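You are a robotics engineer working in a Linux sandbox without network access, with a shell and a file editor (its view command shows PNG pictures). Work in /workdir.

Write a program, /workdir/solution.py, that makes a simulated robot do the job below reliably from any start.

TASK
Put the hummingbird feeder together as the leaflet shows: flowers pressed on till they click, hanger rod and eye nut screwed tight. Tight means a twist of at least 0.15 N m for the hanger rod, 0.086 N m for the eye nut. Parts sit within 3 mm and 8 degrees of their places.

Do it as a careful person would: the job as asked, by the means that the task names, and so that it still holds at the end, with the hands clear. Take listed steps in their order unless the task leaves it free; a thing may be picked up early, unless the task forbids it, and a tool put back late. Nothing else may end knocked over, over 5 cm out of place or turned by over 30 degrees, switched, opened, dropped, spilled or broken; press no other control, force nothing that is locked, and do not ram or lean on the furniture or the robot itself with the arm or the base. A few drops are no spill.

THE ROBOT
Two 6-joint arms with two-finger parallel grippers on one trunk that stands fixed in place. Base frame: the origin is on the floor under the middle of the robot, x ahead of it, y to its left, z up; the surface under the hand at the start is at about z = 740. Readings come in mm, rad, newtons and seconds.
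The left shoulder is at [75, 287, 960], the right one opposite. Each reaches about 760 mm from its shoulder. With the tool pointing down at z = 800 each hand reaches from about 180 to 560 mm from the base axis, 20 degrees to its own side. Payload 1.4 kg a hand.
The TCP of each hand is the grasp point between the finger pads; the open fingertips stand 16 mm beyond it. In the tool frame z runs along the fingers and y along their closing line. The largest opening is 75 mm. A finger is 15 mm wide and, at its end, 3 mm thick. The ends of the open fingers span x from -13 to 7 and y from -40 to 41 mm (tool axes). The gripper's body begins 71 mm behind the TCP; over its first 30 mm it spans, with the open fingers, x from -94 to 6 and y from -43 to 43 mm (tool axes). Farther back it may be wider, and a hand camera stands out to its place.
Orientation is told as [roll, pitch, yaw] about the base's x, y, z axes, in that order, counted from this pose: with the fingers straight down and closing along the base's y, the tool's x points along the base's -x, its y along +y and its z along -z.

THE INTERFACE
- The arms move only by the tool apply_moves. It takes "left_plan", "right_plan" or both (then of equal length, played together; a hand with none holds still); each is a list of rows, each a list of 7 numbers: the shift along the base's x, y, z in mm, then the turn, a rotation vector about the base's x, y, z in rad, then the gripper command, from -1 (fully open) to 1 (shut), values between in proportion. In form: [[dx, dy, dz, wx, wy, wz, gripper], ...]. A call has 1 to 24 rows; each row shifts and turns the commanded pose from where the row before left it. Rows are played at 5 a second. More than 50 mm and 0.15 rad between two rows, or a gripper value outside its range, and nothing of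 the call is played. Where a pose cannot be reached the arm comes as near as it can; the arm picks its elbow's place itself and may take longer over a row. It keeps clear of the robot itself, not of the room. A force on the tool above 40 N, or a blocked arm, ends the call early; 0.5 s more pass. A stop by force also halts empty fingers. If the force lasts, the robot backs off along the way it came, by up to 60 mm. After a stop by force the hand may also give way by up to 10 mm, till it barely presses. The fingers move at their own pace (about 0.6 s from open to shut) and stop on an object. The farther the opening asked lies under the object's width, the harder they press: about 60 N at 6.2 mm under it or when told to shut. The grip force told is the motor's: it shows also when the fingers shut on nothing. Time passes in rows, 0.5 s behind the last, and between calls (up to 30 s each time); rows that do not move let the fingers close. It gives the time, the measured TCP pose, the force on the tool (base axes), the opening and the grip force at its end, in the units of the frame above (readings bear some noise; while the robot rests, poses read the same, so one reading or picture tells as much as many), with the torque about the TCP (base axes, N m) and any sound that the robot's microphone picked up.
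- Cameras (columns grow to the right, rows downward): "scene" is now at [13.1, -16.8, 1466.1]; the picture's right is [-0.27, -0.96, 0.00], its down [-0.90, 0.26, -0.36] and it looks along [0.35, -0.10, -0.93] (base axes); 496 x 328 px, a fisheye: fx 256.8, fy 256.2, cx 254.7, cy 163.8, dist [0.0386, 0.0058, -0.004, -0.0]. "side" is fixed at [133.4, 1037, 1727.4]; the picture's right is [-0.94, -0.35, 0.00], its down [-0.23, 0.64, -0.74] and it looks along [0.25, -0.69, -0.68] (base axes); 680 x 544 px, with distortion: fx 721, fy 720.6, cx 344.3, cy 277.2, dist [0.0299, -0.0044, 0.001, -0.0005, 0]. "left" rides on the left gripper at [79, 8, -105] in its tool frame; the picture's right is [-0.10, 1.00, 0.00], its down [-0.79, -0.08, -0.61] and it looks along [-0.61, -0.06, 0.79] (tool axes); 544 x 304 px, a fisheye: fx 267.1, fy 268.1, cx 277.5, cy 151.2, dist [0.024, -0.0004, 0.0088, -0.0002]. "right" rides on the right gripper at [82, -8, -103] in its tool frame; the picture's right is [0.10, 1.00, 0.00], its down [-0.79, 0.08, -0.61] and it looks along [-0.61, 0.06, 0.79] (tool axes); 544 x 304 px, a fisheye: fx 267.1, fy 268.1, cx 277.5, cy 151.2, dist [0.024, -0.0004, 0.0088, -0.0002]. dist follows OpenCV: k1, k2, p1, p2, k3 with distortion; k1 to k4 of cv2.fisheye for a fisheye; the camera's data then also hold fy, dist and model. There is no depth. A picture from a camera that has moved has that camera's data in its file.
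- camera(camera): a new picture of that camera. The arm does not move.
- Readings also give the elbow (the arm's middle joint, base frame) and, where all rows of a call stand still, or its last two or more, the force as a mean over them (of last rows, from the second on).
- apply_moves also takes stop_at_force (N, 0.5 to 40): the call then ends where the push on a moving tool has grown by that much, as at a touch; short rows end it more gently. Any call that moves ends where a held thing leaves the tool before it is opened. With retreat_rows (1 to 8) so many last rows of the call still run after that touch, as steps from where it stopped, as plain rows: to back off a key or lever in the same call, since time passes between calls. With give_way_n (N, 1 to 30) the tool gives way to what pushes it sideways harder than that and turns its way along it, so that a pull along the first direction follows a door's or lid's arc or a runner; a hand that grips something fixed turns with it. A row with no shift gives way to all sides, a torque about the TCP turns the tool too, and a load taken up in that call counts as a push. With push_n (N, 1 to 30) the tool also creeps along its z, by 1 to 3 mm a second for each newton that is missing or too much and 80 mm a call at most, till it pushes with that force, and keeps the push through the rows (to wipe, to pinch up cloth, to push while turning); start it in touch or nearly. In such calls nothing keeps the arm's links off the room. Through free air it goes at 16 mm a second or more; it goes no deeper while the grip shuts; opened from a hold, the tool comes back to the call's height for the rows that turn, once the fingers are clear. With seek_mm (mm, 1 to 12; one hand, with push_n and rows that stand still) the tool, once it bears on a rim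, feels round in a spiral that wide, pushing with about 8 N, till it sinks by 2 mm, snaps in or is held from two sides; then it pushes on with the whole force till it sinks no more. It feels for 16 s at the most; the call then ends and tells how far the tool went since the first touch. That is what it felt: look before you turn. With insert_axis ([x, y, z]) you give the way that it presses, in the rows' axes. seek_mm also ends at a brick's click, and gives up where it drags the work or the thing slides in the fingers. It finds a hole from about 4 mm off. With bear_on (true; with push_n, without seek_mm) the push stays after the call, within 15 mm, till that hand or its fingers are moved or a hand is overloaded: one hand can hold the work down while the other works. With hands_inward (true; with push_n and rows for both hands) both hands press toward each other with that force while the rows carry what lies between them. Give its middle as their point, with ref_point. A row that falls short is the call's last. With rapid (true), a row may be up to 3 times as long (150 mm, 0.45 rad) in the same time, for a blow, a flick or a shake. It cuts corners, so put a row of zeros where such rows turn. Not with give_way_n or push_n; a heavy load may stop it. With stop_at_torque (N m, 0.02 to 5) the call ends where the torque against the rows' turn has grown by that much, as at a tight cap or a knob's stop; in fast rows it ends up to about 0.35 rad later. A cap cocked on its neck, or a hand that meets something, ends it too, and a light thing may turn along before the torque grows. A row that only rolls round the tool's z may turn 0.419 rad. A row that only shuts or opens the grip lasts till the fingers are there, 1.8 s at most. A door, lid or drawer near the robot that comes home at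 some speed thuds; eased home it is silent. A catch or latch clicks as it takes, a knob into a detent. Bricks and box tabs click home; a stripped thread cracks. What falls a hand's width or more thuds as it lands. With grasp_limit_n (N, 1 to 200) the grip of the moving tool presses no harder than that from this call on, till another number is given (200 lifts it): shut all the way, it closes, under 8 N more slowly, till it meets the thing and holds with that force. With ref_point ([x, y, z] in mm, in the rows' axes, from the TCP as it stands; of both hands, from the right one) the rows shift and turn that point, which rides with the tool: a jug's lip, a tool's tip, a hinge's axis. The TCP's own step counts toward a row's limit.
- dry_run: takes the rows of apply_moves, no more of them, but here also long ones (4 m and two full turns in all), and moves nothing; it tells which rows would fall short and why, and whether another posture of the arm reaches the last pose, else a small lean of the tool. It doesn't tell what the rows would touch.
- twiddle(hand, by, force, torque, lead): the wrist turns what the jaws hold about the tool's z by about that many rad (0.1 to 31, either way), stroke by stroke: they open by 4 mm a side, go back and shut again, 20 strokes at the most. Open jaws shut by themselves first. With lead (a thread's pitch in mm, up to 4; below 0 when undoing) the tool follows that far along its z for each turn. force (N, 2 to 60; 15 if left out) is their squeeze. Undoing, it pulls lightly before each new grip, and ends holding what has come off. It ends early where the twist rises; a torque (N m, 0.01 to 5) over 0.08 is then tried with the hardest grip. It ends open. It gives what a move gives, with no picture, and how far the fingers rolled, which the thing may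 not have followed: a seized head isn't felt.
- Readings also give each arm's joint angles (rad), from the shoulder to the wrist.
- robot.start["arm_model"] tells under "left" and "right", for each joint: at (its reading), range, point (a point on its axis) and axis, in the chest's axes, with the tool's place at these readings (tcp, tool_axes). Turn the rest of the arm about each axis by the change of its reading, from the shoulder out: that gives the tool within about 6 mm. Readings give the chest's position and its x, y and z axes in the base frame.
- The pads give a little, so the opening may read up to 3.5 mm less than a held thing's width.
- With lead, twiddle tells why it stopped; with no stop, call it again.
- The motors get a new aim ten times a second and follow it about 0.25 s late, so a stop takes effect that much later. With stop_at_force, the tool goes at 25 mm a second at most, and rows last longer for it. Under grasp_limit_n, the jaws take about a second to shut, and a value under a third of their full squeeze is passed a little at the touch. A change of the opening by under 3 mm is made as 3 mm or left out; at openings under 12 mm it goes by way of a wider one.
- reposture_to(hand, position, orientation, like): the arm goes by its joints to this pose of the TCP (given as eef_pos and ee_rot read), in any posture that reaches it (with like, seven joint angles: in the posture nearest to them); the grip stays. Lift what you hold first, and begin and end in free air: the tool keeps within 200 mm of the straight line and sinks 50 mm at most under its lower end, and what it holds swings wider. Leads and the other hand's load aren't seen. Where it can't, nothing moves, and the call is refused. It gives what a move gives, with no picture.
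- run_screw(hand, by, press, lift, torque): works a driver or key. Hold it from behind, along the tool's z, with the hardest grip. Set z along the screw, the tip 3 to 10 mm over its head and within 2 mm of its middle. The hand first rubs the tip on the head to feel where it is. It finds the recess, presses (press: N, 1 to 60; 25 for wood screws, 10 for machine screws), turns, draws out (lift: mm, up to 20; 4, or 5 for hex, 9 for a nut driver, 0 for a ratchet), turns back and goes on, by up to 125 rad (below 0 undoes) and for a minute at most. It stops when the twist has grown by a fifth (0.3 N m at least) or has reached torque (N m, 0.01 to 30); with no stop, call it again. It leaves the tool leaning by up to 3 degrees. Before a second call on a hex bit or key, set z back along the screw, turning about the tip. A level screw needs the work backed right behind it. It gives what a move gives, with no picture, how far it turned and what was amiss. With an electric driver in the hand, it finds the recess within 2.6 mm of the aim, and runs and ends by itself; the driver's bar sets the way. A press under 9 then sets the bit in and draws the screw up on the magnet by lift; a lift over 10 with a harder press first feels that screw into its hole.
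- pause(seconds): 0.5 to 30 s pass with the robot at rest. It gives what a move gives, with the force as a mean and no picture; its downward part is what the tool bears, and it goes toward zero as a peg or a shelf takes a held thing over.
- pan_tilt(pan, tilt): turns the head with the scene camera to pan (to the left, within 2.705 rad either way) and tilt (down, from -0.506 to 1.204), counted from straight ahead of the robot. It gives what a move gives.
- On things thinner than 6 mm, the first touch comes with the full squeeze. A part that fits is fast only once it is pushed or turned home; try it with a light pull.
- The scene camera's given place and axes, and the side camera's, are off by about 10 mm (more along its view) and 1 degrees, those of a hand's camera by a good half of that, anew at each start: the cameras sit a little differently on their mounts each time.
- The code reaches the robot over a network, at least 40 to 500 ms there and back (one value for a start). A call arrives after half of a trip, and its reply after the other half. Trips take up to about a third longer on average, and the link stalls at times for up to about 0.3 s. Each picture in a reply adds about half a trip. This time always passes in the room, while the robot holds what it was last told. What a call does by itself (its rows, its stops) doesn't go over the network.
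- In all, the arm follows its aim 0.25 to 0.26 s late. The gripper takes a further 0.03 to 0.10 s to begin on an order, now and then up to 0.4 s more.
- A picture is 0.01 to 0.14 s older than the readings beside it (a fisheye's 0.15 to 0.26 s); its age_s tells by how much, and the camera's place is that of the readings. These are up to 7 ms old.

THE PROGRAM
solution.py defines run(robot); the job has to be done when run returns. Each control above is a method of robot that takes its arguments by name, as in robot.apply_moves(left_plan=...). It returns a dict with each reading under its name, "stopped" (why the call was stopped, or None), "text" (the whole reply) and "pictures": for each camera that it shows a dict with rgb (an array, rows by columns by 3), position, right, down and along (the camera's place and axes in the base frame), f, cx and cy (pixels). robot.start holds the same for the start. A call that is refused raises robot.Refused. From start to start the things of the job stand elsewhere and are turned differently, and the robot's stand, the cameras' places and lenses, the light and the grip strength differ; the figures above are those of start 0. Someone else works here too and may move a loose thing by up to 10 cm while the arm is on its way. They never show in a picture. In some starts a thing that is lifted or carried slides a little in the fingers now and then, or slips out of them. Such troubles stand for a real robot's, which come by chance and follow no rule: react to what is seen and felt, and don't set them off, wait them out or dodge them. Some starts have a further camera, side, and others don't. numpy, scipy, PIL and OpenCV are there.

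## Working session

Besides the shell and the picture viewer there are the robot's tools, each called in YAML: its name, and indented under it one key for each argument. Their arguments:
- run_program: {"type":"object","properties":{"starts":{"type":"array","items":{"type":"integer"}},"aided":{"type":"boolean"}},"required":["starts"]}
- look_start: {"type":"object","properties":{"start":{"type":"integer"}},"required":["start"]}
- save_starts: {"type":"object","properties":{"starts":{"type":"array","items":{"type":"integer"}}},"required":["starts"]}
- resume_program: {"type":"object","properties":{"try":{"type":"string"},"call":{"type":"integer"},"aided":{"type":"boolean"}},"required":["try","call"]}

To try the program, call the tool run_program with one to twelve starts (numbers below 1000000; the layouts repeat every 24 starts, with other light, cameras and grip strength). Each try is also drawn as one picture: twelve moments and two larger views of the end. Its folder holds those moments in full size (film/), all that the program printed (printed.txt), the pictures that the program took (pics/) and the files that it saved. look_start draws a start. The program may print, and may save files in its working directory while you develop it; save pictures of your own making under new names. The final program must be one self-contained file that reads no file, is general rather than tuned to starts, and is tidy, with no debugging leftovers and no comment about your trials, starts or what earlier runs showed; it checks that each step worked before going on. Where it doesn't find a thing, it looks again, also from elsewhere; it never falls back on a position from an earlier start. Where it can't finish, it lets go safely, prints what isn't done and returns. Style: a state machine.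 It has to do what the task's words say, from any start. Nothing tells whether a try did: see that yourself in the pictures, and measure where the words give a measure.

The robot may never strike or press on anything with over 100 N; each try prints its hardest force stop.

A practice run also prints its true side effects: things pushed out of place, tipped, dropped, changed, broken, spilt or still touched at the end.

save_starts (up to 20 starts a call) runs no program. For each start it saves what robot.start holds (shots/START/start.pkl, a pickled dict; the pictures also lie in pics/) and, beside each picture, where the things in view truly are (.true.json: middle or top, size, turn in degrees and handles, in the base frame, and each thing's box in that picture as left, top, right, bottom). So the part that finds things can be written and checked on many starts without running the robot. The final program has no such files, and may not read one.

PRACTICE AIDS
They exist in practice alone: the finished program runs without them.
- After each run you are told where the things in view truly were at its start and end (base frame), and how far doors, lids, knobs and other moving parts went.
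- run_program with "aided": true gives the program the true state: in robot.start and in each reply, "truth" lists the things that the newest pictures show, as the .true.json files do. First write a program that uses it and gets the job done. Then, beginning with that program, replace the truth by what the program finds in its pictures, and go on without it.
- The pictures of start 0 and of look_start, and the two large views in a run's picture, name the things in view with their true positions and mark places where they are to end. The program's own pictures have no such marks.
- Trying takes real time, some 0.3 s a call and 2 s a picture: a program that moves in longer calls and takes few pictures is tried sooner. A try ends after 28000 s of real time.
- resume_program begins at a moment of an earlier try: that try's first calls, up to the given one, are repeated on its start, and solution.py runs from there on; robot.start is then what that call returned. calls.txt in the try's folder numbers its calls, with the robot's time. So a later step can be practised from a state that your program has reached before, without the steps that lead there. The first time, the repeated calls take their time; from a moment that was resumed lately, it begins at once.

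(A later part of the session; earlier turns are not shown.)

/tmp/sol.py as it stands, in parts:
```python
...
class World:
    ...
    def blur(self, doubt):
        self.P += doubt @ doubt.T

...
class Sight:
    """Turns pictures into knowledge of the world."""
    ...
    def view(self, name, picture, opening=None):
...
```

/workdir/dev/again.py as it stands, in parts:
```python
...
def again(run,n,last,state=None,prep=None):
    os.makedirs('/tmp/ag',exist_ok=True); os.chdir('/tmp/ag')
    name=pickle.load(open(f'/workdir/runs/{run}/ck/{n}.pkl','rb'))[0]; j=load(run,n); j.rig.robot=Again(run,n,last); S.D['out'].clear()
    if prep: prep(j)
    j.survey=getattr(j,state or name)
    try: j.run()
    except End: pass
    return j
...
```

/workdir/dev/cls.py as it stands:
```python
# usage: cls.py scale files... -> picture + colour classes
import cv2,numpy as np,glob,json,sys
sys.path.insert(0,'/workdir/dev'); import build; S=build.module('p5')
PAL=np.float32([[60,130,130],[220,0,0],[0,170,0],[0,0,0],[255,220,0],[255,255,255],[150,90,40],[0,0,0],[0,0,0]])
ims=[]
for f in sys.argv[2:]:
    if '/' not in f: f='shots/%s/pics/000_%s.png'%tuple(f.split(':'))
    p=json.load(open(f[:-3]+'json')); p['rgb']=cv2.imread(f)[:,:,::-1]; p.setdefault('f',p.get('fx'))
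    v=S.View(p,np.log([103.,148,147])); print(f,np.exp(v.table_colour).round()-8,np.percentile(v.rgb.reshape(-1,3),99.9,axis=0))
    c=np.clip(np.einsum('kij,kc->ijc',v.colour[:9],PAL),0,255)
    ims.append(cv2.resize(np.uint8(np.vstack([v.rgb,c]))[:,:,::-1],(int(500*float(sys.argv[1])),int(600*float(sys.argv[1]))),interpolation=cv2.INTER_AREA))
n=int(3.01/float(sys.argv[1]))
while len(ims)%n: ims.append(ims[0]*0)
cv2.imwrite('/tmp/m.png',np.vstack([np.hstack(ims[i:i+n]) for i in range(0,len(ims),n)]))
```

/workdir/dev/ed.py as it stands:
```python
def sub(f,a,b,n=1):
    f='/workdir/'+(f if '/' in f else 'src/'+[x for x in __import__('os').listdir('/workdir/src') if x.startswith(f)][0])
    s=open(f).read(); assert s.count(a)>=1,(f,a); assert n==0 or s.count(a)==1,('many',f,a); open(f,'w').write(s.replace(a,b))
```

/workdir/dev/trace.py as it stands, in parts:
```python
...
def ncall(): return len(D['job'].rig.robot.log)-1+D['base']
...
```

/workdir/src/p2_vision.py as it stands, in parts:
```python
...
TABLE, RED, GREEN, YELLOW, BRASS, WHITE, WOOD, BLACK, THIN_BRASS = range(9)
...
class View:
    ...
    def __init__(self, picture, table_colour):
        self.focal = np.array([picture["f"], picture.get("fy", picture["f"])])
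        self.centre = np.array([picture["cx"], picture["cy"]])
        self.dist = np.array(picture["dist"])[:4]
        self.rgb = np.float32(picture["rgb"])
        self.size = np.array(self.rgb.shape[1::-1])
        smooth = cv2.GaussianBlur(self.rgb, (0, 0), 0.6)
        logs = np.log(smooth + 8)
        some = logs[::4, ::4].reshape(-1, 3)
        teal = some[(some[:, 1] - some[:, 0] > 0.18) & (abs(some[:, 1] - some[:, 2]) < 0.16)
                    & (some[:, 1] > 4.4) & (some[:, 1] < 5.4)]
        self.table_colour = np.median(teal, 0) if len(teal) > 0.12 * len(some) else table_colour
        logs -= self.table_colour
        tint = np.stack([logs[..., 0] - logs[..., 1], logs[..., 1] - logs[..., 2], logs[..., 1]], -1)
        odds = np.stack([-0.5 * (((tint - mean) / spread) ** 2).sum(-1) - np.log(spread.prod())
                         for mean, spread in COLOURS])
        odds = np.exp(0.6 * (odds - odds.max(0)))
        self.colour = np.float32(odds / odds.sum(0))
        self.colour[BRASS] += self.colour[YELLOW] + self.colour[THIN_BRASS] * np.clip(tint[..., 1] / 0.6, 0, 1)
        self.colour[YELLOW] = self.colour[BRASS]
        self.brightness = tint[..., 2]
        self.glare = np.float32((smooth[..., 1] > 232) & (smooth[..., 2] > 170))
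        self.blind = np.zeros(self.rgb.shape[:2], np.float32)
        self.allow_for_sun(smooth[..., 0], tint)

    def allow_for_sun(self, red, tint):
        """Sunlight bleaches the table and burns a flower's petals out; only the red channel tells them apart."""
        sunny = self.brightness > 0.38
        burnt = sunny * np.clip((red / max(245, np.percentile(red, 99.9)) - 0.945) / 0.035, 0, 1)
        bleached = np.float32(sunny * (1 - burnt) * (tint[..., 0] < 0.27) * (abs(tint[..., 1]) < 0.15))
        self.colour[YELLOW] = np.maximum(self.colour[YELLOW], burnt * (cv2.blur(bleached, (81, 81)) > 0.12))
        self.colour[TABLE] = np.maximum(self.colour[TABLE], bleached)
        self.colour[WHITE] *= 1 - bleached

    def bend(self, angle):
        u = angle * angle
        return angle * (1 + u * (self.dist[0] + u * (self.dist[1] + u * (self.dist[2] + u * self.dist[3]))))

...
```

View /tmp/m.png

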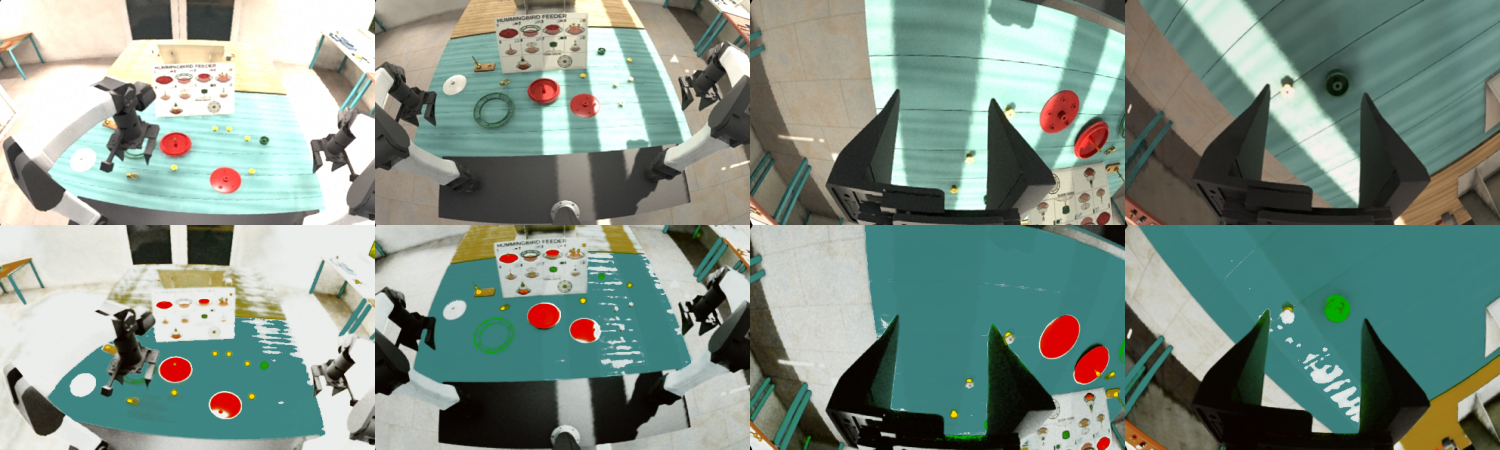

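```bash
cd /workdir && sed -i 's/- 0.945) \/ 0.035, 0, 1)/- 0.955) \/ 0.03, 0, 1)/' src/p2_vision.py && sed -i 's/\[0,0,0\],\[255,220,0\],\[255,255,255\]/[255,220,-255],[0,0,0],[255,255,255]/' dev/cls.py && cat > /tmp/t.py <<'E'
import sys; sys.path.insert(0,'/workdir/dev')
from again import *
old=S.Sight.options
def opt(self,view,cam,body,any_rest):
    r=list(old(self,view,cam,body,any_rest)); print(S.ncall(),view.name,[(round(float(s),2),T[:2,3].round().tolist(),rest) for s,T,rest,k in r]); return []
S.Sight.options=opt
j=again('023_start91',238,272)
E
python /tmp/t.py | cut -c1-250
```

```text
243 scene []
245 scene []
247 scene []
249 scene []
251 right [(0.62, [143.0, -768.0], 2), (0.62, [204.0, -841.0], 2), (0.62, [65.0, -636.0], 0), (0.72, [255.0, -859.0], 2)]
253 right [(0.61, [154.0, -770.0], 1), (0.67, [64.0, -636.0], 0), (0.69, [186.0, -807.0], 2)]
255 right []
257 right []
259 right []
261 right []
263 right []
265 right []
267 right [(0.54, [152.0, -780.0], 2), (0.52, [320.0, -865.0], 2), (0.57, [207.0, -840.0], 2), (0.56, [245.0, -858.0], 0)]
269 right [(0.52, [136.0, -775.0], 2), (0.6, [219.0, -850.0], 2), (0.61, [242.0, -825.0], 2), (0.65, [268.0, -846.0], 2), (0.68, [311.0, -863.0], 2), (0.54, [200.0, -750.0], 2), (0.54, [188.0, -810.0], 2)]
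272 left []
```

```bash
cd /workdir && python - <<'E'
import cv2,numpy as np
ims=[]
for f,c in (('runs/023_start91/pics/290_right.png',(180,70,380,270)),('shots/114/pics/000_right.png',(230,100,430,300)),('shots/114/pics/000_scene.png',(260,50,460,250))):
    im=cv2.GaussianBlur(np.float32(cv2.imread(f)),(0,0),0.6)[c[1]:c[3],c[0]:c[2]]
    a=np.clip((im-215)*6,0,255); b=np.clip(128+(im[...,2]-im[...,1])*12,0,255)*(im[...,1]>215)
    ims.append(cv2.resize(np.uint8(np.vstack([a,np.dstack([b]*3)])),None,fx=2,fy=2,interpolation=cv2.INTER_NEAREST))
cv2.imwrite('/tmp/m.png',np.hstack(ims))
E
```

```text
(no output)
```

View /tmp/m.png

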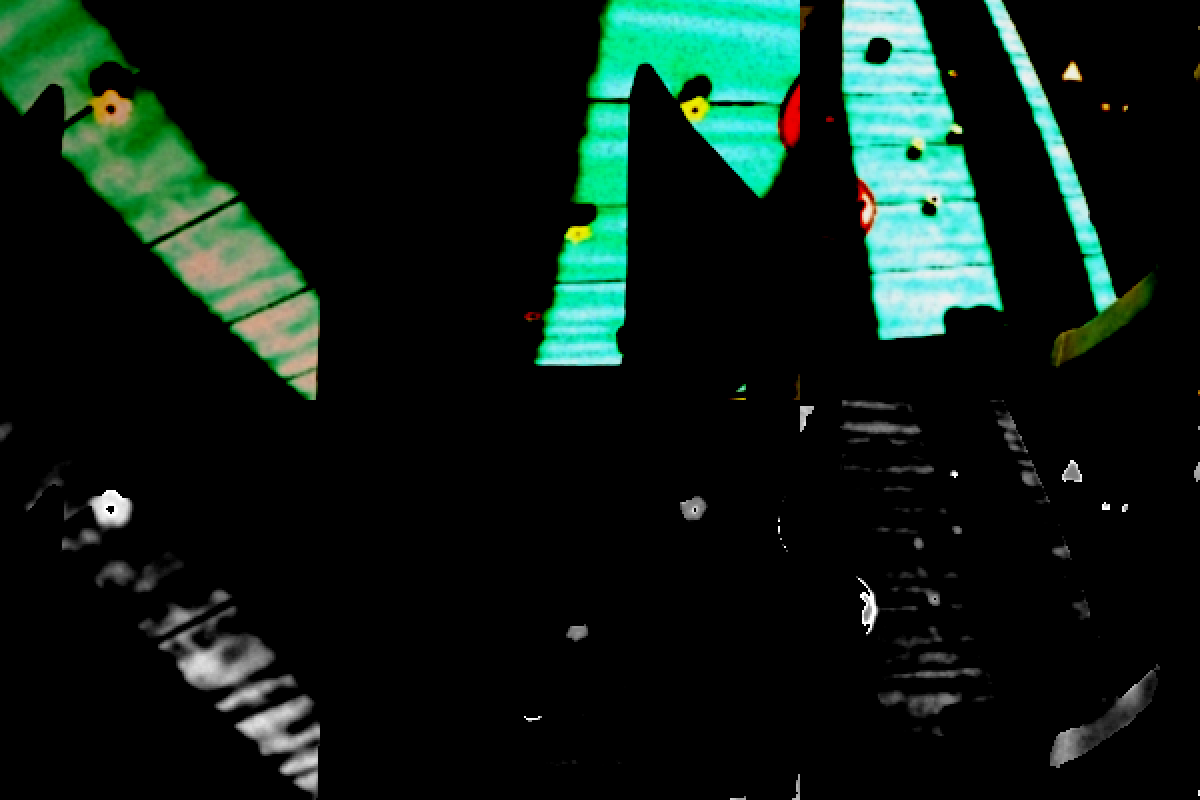

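```bash
cd /workdir && cat > /tmp/e3.py <<'E'
import sys,re; sys.path.insert(0,'/workdir/dev')
from ed import sub
s=open('/workdir/src/p2_vision.py').read()
a=s.index('        self.allow_for_sun('); b=s.index('    def bend(')
s=s[:a]+'''        self.allow_for_sun(smooth, tint)

    def allow_for_sun(self, rgb, tint):
        """Sunlight bleaches the table and the flowers nearly to white, but the petals stay a little short of blue."""
        red, green, blue = np.moveaxis(rgb / np.maximum(np.percentile(rgb[::2, ::2], 99.9, axis=(0, 1)), 238), -1, 0)
        sunny, yellow = self.brightness > 0.38, np.minimum(red, green)
        petals = sunny * (yellow > 0.93) * np.clip((yellow - blue - 0.008) / 0.022, 0, 1)
        table = np.float32(sunny * (1 - petals) * (tint[..., 0] < 0.27) * (abs(tint[..., 1]) < 0.15) * (red < 0.96))
        self.colour[YELLOW] = np.maximum(self.colour[YELLOW], petals * (cv2.blur(table, (121, 121)) > 0.06))
        self.colour[TABLE] = np.maximum(self.colour[TABLE], table)
        self.colour[WHITE] *= 1 - table

'''+s[b:]
open('/workdir/src/p2_vision.py','w').write(s)
E
python /tmp/e3.py; python /tmp/t.py | cut -c1-250
```

```text
243 scene []
245 scene []
247 scene []
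249 scene []
251 right [(0.58, [65.0, -636.0], 0)]
253 right [(0.71, [65.0, -636.0], 0)]
255 right []
257 right []
259 right []
261 right []
263 right []
265 right []
267 right []
269 right []
272 left []
```

```bash
cd /workdir && wc -l src/*.py dev/*.py && ls
```

```text
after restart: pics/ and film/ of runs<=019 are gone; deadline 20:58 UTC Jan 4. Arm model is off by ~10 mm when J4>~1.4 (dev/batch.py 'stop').
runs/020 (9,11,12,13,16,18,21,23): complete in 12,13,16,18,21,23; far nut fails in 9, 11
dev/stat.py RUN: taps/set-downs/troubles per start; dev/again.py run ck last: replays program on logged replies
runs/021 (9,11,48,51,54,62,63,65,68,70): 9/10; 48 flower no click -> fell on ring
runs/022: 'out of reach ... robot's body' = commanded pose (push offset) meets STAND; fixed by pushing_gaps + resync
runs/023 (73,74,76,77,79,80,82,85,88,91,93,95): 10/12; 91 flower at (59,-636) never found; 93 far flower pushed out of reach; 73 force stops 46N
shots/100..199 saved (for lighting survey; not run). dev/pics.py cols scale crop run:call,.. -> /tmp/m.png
   199 src/p1_geometry.py
   378 src/p2_vision.py
   146 src/p3_parts.py
   210 src/p4_world.py
   264 src/p5_sight.py
   147 src/p6_room.py
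   203 src/p7_arm.py
   269 src/p8_plan.py
   562 src/p9_job.py
    37 dev/again.py
    24 dev/armerr.py
    34 dev/armerr2.py
    18 dev/base0.py
    60 dev/batch.py
     6 dev/build.py
    81 dev/bundle.py
    49 dev/camfit.py
    13 dev/ck.py
    14 dev/cls.py
    29 dev/collect.py
    17 dev/devlog.py
     3 dev/ed.py
    63 dev/fingerfit.py
    13 dev/glare.py
    26 dev/glare2.py
    40 dev/head.py
    47 dev/kin.py
    20 dev/kp.py
     7 dev/lay.py
    11 dev/logger.py
    17 dev/mont.py
    25 dev/ovl.py
     9 dev/pics.py
    17 dev/press.py
     9 dev/replay.py
     3 dev/resume.py
    17 dev/rp.py
    27 dev/shapes_par.py
    20 dev/slip.py
    16 dev/stat.py
    38 dev/synth.py
    14 dev/t_brass.py
    11 dev/t_leaf.py
    11 dev/t_nut.py
    33 dev/t_nutfit.py
    11 dev/t_red.py
    12 dev/t_rod.py
    14 dev/t_room.py
    16 dev/t_sc.py
    41 dev/t_survey.py
   111 dev/trace.py
    23 dev/vis0.py
   116 dev/vis1.py
    25 dev/x_common.py
    12 dev/x_probe.py
    27 dev/x_screw1.py
    27 dev/x_settle.py
  3692 total
bak
dev
pics
runs
shots
solution.py
src
start0
```

```bash
cd /workdir && cat src/p8_plan.py
```

```text
# ---------------------------------------------------------------- choosing grasps and places

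AROUND = np.arange(36) * PI / 18
TILTS = np.r_[np.arange(-20, 16) * 0.05, np.arange(32, 51) * 0.025]
SITE_RADIUS = 96.0
WOUND_BACK = 1.75
UPENDING_TILT = 0.9


def stacked(R, t):
    T = np.zeros((len(R), 4, 4))
    T[:, :3, :3], T[:, :3, 3], T[:, 3, 3] = R, t, 1
    return T


def turns(about, angles):
    return np.array([about(angle) for angle in angles])


def strain(q):
    """How awkward joint angles are; infinite where they can't be had."""
    room = slack(q)
    cost = (0.25 * q[..., 5] ** 2 + 0.6 * (q[..., 4] - PI / 2) ** 2 + 6 * np.maximum(0.8 - q[..., 2], 0) ** 2
            + 30 * np.maximum(0.25 - room, 0) ** 2)
    return np.where(room > 0, cost, np.inf)


def cheapest(costs, further, limit=600):
    """The index with the least sum of its cost and its further cost, which is reckoned only as far as needed."""
    order = np.argsort(costs)[:min(limit, np.isfinite(costs).sum())]
    best, least = None, np.inf
    for first in range(0, len(order), 40):
        batch = order[first:first + 40]
        if costs[batch[0]] >= least:
            break
        totals = costs[batch] + further(batch)
        if totals.min() < least:
            best, least = batch[totals.argmin()], totals.min()
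    return best, least


def tightness(gaps):
    return np.where(gaps > 0, 2 * np.maximum(1 - gaps / ROOMY, 0) ** 2, np.inf)


def way_out(R):
    """The direction in which a tool of this orientation leaves a part on the table."""
    return unit(UP - R[..., 2])


def rest_up(kind, rest, R):
    """Which way is up, in the tool's frame, when a part that is held with the orientation R lies in this rest."""
    tilt, axis = kind.rests[rest][0], R[..., 2]
    return math.cos(tilt) * axis + math.sin(tilt) * unit(axis * axis[..., 2:] - UP)


def next_rest(body):
    """The rest on the way to standing upright: a part that is upside down is first laid on its side."""
    tilts = [tilt for tilt, _ in body.kind.rests]
    return len(tilts) - 1 if tilts[body.rest] > 3 else 0


def hand_gaps(kind, T, tools, spheres):
    """How far the hand's spheres stay off a part at pose T, for each of a stack of tool poses."""
    local = inv(T) @ tools
    return (kind.distance(spheres[:, :3] @ local[:, :3, :3].transpose(0, 2, 1) + local[:, None, :3, 3]) - spheres[:, 3]).min(1)


def backed_off(kind, T, tools, spheres):
    """A stack of tool poses, each drawn back till the open hand is clear of the part."""
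    R = tools[:, :3, :3]
    tools = stacked(R, tools[:, :3, 3] + 40 * way_out(R))
    for _ in range(5):
        tools[:, :3, 3] += 10 * way_out(R) * (hand_gaps(kind, T, tools, spheres) < 16)[:, None]
    return tools


def pushing_gaps(side, joints, push, opening):
    """How far the hand is told to stay off the robot's stand while it pushes down, for a stack of joint angles."""
    spheres = hand_spheres(side, opening)
    tools = [forward(side, q + effort(side, q, -push * UP))[0] for q in joints]
    return np.array([(STAND.distance(act(T, spheres[:, :3])) - spheres[:, 3]).min() for T in tools]) - 6


class Grasp:
    """A tool orientation at one of a part's holds, which follows the part as more is learnt of its pose.

    The risk is that share of the cost which is not owed to the tool's tilt.
    """

    def __init__(self, side, kind, hold, R, T, opening, cost=0.0, risk=0.0):
        self.side, self.kind, self.hold, self.R, self.opening = side, kind, hold, R, opening
        self.cost, self.risk = cost, risk
        self.heading = self.heading_at(T)

    def heading_at(self, T):
        if self.hold.closing is not None:
            return azimuth(T[:3, :3] @ self.hold.closing)
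        return azimuth(T[:3, 2]) if abs(T[2, 2]) < 0.5 else 0.0

    def tool(self, T):
        R = rot_z(self.heading_at(T) - self.heading) @ self.R
        return pose(R, act(T, self.hold.point) - R @ self.hold.in_tool)

    def hover(self, T, tool=None):
        tool = self.tool(T) if tool is None else tool
        return backed_off(self.kind, T, tool[None], hand_spheres(self.side, self.opening))[0]


class Planner:
    def __init__(self, world, room):
        self.world, self.room = world, room
        self.site = None
        self.failed = []

    def joints(self, side, tools):
        return self.world.chains[side].joints(tools, exact=False)

    def grasp(self, body, sides, rest=None, like=None):
        """The best grasp of a part, or None: for fitting it, or else for setting it down in the given rest."""
        use = FITTING if rest is None else SHIFTING if rest == body.rest else TURNING
        grasps = [self.grasp_at(body, side, hold, use, rest, like) for side in sides for hold in HOLDS[body.kind]
                  if hold.grade >= use and norm(body.T[:3, 3] - arm_base(side)) < 800 + body.kind.radius]
        return min(filter(None, grasps), key=lambda grasp: grasp.cost, default=None)

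    def grasp_at(self, body, side, hold, use, rest, like):
        kind, T = body.kind, body.T
        askew = np.unique(np.linspace(-1, 1, 5) * hold.slant * (use == SHIFTING))
        if hold.closing is None and abs(T[2, 2]) > 0.5:
            closings, slants, rolls = azimuth(T[:3, 3] - arm_base(side)) + AROUND, np.zeros(1), askew
        else:
            way = np.cross(T[:3, 2], UP) if hold.closing is None else T[:3, :3] @ hold.closing
            if abs(way[2]) > 0.3:
                return None
            closings, slants, rolls = azimuth(way) + np.array([0, PI]), askew, np.zeros(1)
        tilts = np.zeros(1) if use == FITTING else TILTS
        grid = np.stack(np.meshgrid(closings, slants, tilts, rolls, indexing="ij"), -1).reshape(-1, 4)
        R = (turns(rot_z, np.add.outer(closings, slants).ravel() - PI / 2)[:, None, None]
             @ turns(rot_y, -tilts)[:, None] @ turns(rot_z, rolls) @ DOWN).reshape(-1, 3, 3)
        tools = stacked(R, act(T, hold.point) - R @ hold.in_tool)
        above = stacked(R, tools[:, :3, 3] + 45 * way_out(R))
        costs = (np.maximum(strain(self.joints(side, tools)), strain(self.joints(side, above)))
                 + 4 * abs(grid[:, 1]) + 3 * grid[:, 2] ** 2 + 12 * abs(grid[:, 3])
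                 + (1.0, 0.4, 0)[hold.grade] + 0.4 * hold.low * (use == SHIFTING))
        if like is not None:
            costs += np.minimum(1.5, 3 * np.linalg.norm(R - like.R, axis=(1, 2))) + (hold is not like.hold)
        for failed in self.failed:
            if failed.hold is hold and failed.side == side:
                costs += 1.5 * np.exp(-((R - failed.R) ** 2).sum((1, 2)) / 0.2)
        snug = hold.width + 3 + 16 * askew.max()
        opening = snug + 11
        spheres, tight = hand_spheres(side, opening), hand_spheres(side, snug)
        fingertip = spheres[:, 2] > 0

        def over_table(heights):
            heights = heights - spheres[:, 3]
            return np.where(heights[:, fingertip].min(1) > (0 if hold.low else 2), heights[:, ~fingertip].min(1), -1)

        def further(batch):
            own = np.minimum(hand_gaps(kind, T, tools[batch], spheres), hand_gaps(kind, T, tools[batch], tight))
            reached = slack(self.joints(side, backed_off(kind, T, tools[batch], spheres))) > 0
            gaps = [over_table(R[batch, 2] @ spheres[:, :3].T + tools[batch, 2, 3:] - TABLE_Z)]
            if rest not in (None, body.rest):
                local = inv(T) @ tools[batch]
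                held = local[:, :3, :3].transpose(0, 2, 1)
                up = rest_up(kind, rest, held)
                origin = -np.einsum("nij,nj->ni", held, local[:, :3, 3])
                gaps.append(over_table(up @ spheres[:, :3].T - (up * origin).sum(1)[:, None] + kind.rests[rest][1]))
            gaps += [self.room.clearance(side, poses, opening, ignore=[body])
                     for poses in (tools[batch], (tools[batch] + above[batch]) / 2, above[batch])]
            return np.where((own > 0.4) & reached, tightness(np.min(gaps, 0)), np.inf)

        best, cost = cheapest(costs, further)
        return None if best is None else Grasp(side, kind, hold, R[best], T, opening, cost, cost - 3 * grid[best, 2] ** 2)

    def viewpoint(self, side, body):
        """A pose of the tool from which the hand's camera has a near and steep view of a part."""
        R = (turns(rot_z, AROUND)[:, None, None] @ turns(rot_y, -0.1 * np.arange(10))[:, None]
             @ turns(rot_z, np.linspace(-1.6, 1.6, 5)) @ DOWN).reshape(-1, 3, 3)
        ahead = np.array([-25, 0, 115])
        tools = stacked(R, act(body.T, body.kind.middle) - R @ ahead)
        flatness = 1 + (R @ unit(ahead - nominal_mount(side)[:3, 3]))[:, 2]
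        best, _ = cheapest(strain(self.joints(side, tools)) + 4 * flatness,
                           lambda batch: tightness(self.room.clearance(side, tools[batch], FULL_OPENING) - 10))
        return None if best is None else tools[best]

    def fitting_turn(self, step, side, held, places, opening, ignore, headings=AROUND):
        """The best orientation of the tool for holding a part upright at all these places, or None."""
        R = turns(rot_z, headings) @ turn_onto(DOWN @ held[:3, 2], UP) @ DOWN
        tools = [stacked(R, place - R @ held[:3, 3]) for place in places]
        joints = [self.joints(side, poses) for poses in tools]
        costs = np.max([strain(q) for q in joints], 0)
        if step.thread:
            costs = np.where(np.isfinite(costs), abs(SIDES[side] * joints[0][:, 5] - WOUND_BACK), np.inf)

        def further(batch):
            gaps = [self.room.clearance(side, poses[batch], opening, ignore=ignore) for poses in tools]
            return tightness(np.min([*gaps, pushing_gaps(side, joints[-1][batch], step.pushes[-1], opening)], 0))

        best, _ = cheapest(costs, further)
        return None if best is None else R[best]

    def choose_site(self, dish):
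        """Where to build: within reach of both hands, with as little as possible to clear away."""
        spots = np.vstack([dish.T[:2, 3], np.mgrid[290:470:10, -200:201:10].reshape(2, -1).T])
        left, right = (np.linalg.norm(spots - arm_base(side)[:2], axis=1) for side in SIDES)
        costs = (np.maximum(left - 395, 0) / 10 + np.maximum(right - 450, 0) / 20 + (left + right) / 400
                 + np.maximum(110 - self.room.inside_table(spots), 0) / 5 + np.maximum(300 - spots[:, 0], 0) / 20
                 + 0.8 * (np.arange(len(spots)) > 0))
        costs += np.maximum(60 - self.room.furniture_gap(np.c_[spots, np.full(len(spots), TABLE_Z)]) + SITE_RADIUS / 2, 0) / 10
        for body in self.world.known():
            if body is not dish:
                spare = self.spare(body, spots)
                costs += (spare < 8) * (1 + body.kind.radius / 200) + 0.2 * np.clip(1 - spare / 30, 0, 1)
        self.site = spots[costs.argmin()]

    @staticmethod
    def spare(body, site):
        """By how much a loose part stays clear of the room that building takes."""
        needed = DISH.radius + 4 if body.kind is RING else SITE_RADIUS + (6 if body.kind is COVER else 20)
        return np.linalg.norm(site - act(body.T, body.kind.middle)[:2], axis=-1) - body.kind.radius - needed

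    def resting(self, body, up, rest):
        """The tool's pose, but for its heading, when the held part rests on the table with its middle over the origin."""
        R = turn_onto(DOWN @ up, UP) @ DOWN
        middle = R @ act(body.T, body.kind.middle)
        return pose(R, [-middle[0], -middle[1], TABLE_Z + body.kind.rests[rest][1] - (R @ body.T[:3, 3])[2]])

    def berth(self, body, up, rest, opening, taker, spot=None):
        """A spot and a heading at which to set the held part down, handy for the arm that takes it next."""
        side, kind = body.hand, body.kind
        spots = np.mgrid[210:620:20, -700:701:20].reshape(2, -1).T if spot is None else np.array([spot])
        costs = np.linalg.norm(spots - self.world.pose(body)[:2, 3], axis=1) / 400
        ground = np.c_[spots, np.full(len(spots), TABLE_Z + 10)]
        if spot is None:
            extent = kind.radius if rest == 0 else kind.span
            gaps = [self.room.furniture_gap(ground) - 20, self.room.inside_table(spots) - 20,
                    np.linalg.norm(spots - self.site, axis=1) - SITE_RADIUS - 25]
            gaps += [np.linalg.norm(spots - act(other.T, other.kind.middle)[:2], axis=1) - other.kind.span
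                     for other in self.world.bodies if other.T is not None and not other.hand]
            gaps = np.min(gaps, 0) - extent
            reach = np.linalg.norm(spots - arm_base(taker)[:2], axis=1)
            costs += np.where(gaps > 10, 2 * np.maximum(1 - gaps / 70, 0) ** 2, np.inf)
            costs += np.maximum(abs(reach - (480 if rest else 380)) - (110 if rest else 60), 0) / 20
        resting = self.resting(body, up, rest)
        headings = turns(rot_z, AROUND)
        R = np.tile(headings @ resting[:3, :3], (len(spots), 1, 1))
        tools = stacked(R, (np.pad(spots, ((0, 0), (0, 1)))[:, None] + headings @ resting[:3, 3]).reshape(-1, 3))
        above = stacked(R, tools[:, :3, 3] + 50 * way_out(R))
        costs = np.repeat(costs, len(AROUND)) + np.maximum(strain(self.joints(side, tools)), strain(self.joints(side, above)))
        lying = 1 < kind.rests[rest][0] < 2
        footward = turns(rot_z, AROUND + azimuth(-resting[:3, :3] @ body.T[:3, 2]))
        next_grasps = stacked(np.tile(footward @ rot_y(-UPENDING_TILT) @ DOWN, (len(spots), 1, 1)),
                              np.repeat(ground, len(AROUND), 0))
        if lying:
            costs += 2 * strain(self.joints(taker, next_grasps))

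        def further(batch):
            gaps = [self.room.clearance(side, tools[batch], opening, body), self.room.clearance(side, above[batch], opening)]
            if lying:
                gaps.append(self.room.clearance(taker, next_grasps[batch], opening) - 20)
            return tightness(np.min(gaps, 0))

        best, _ = cheapest(costs, further, 4000)
        if best is None:
            raise Trouble(f"no place to set the {kind.name} down")
        return spots[best // len(AROUND)], R[best]
```

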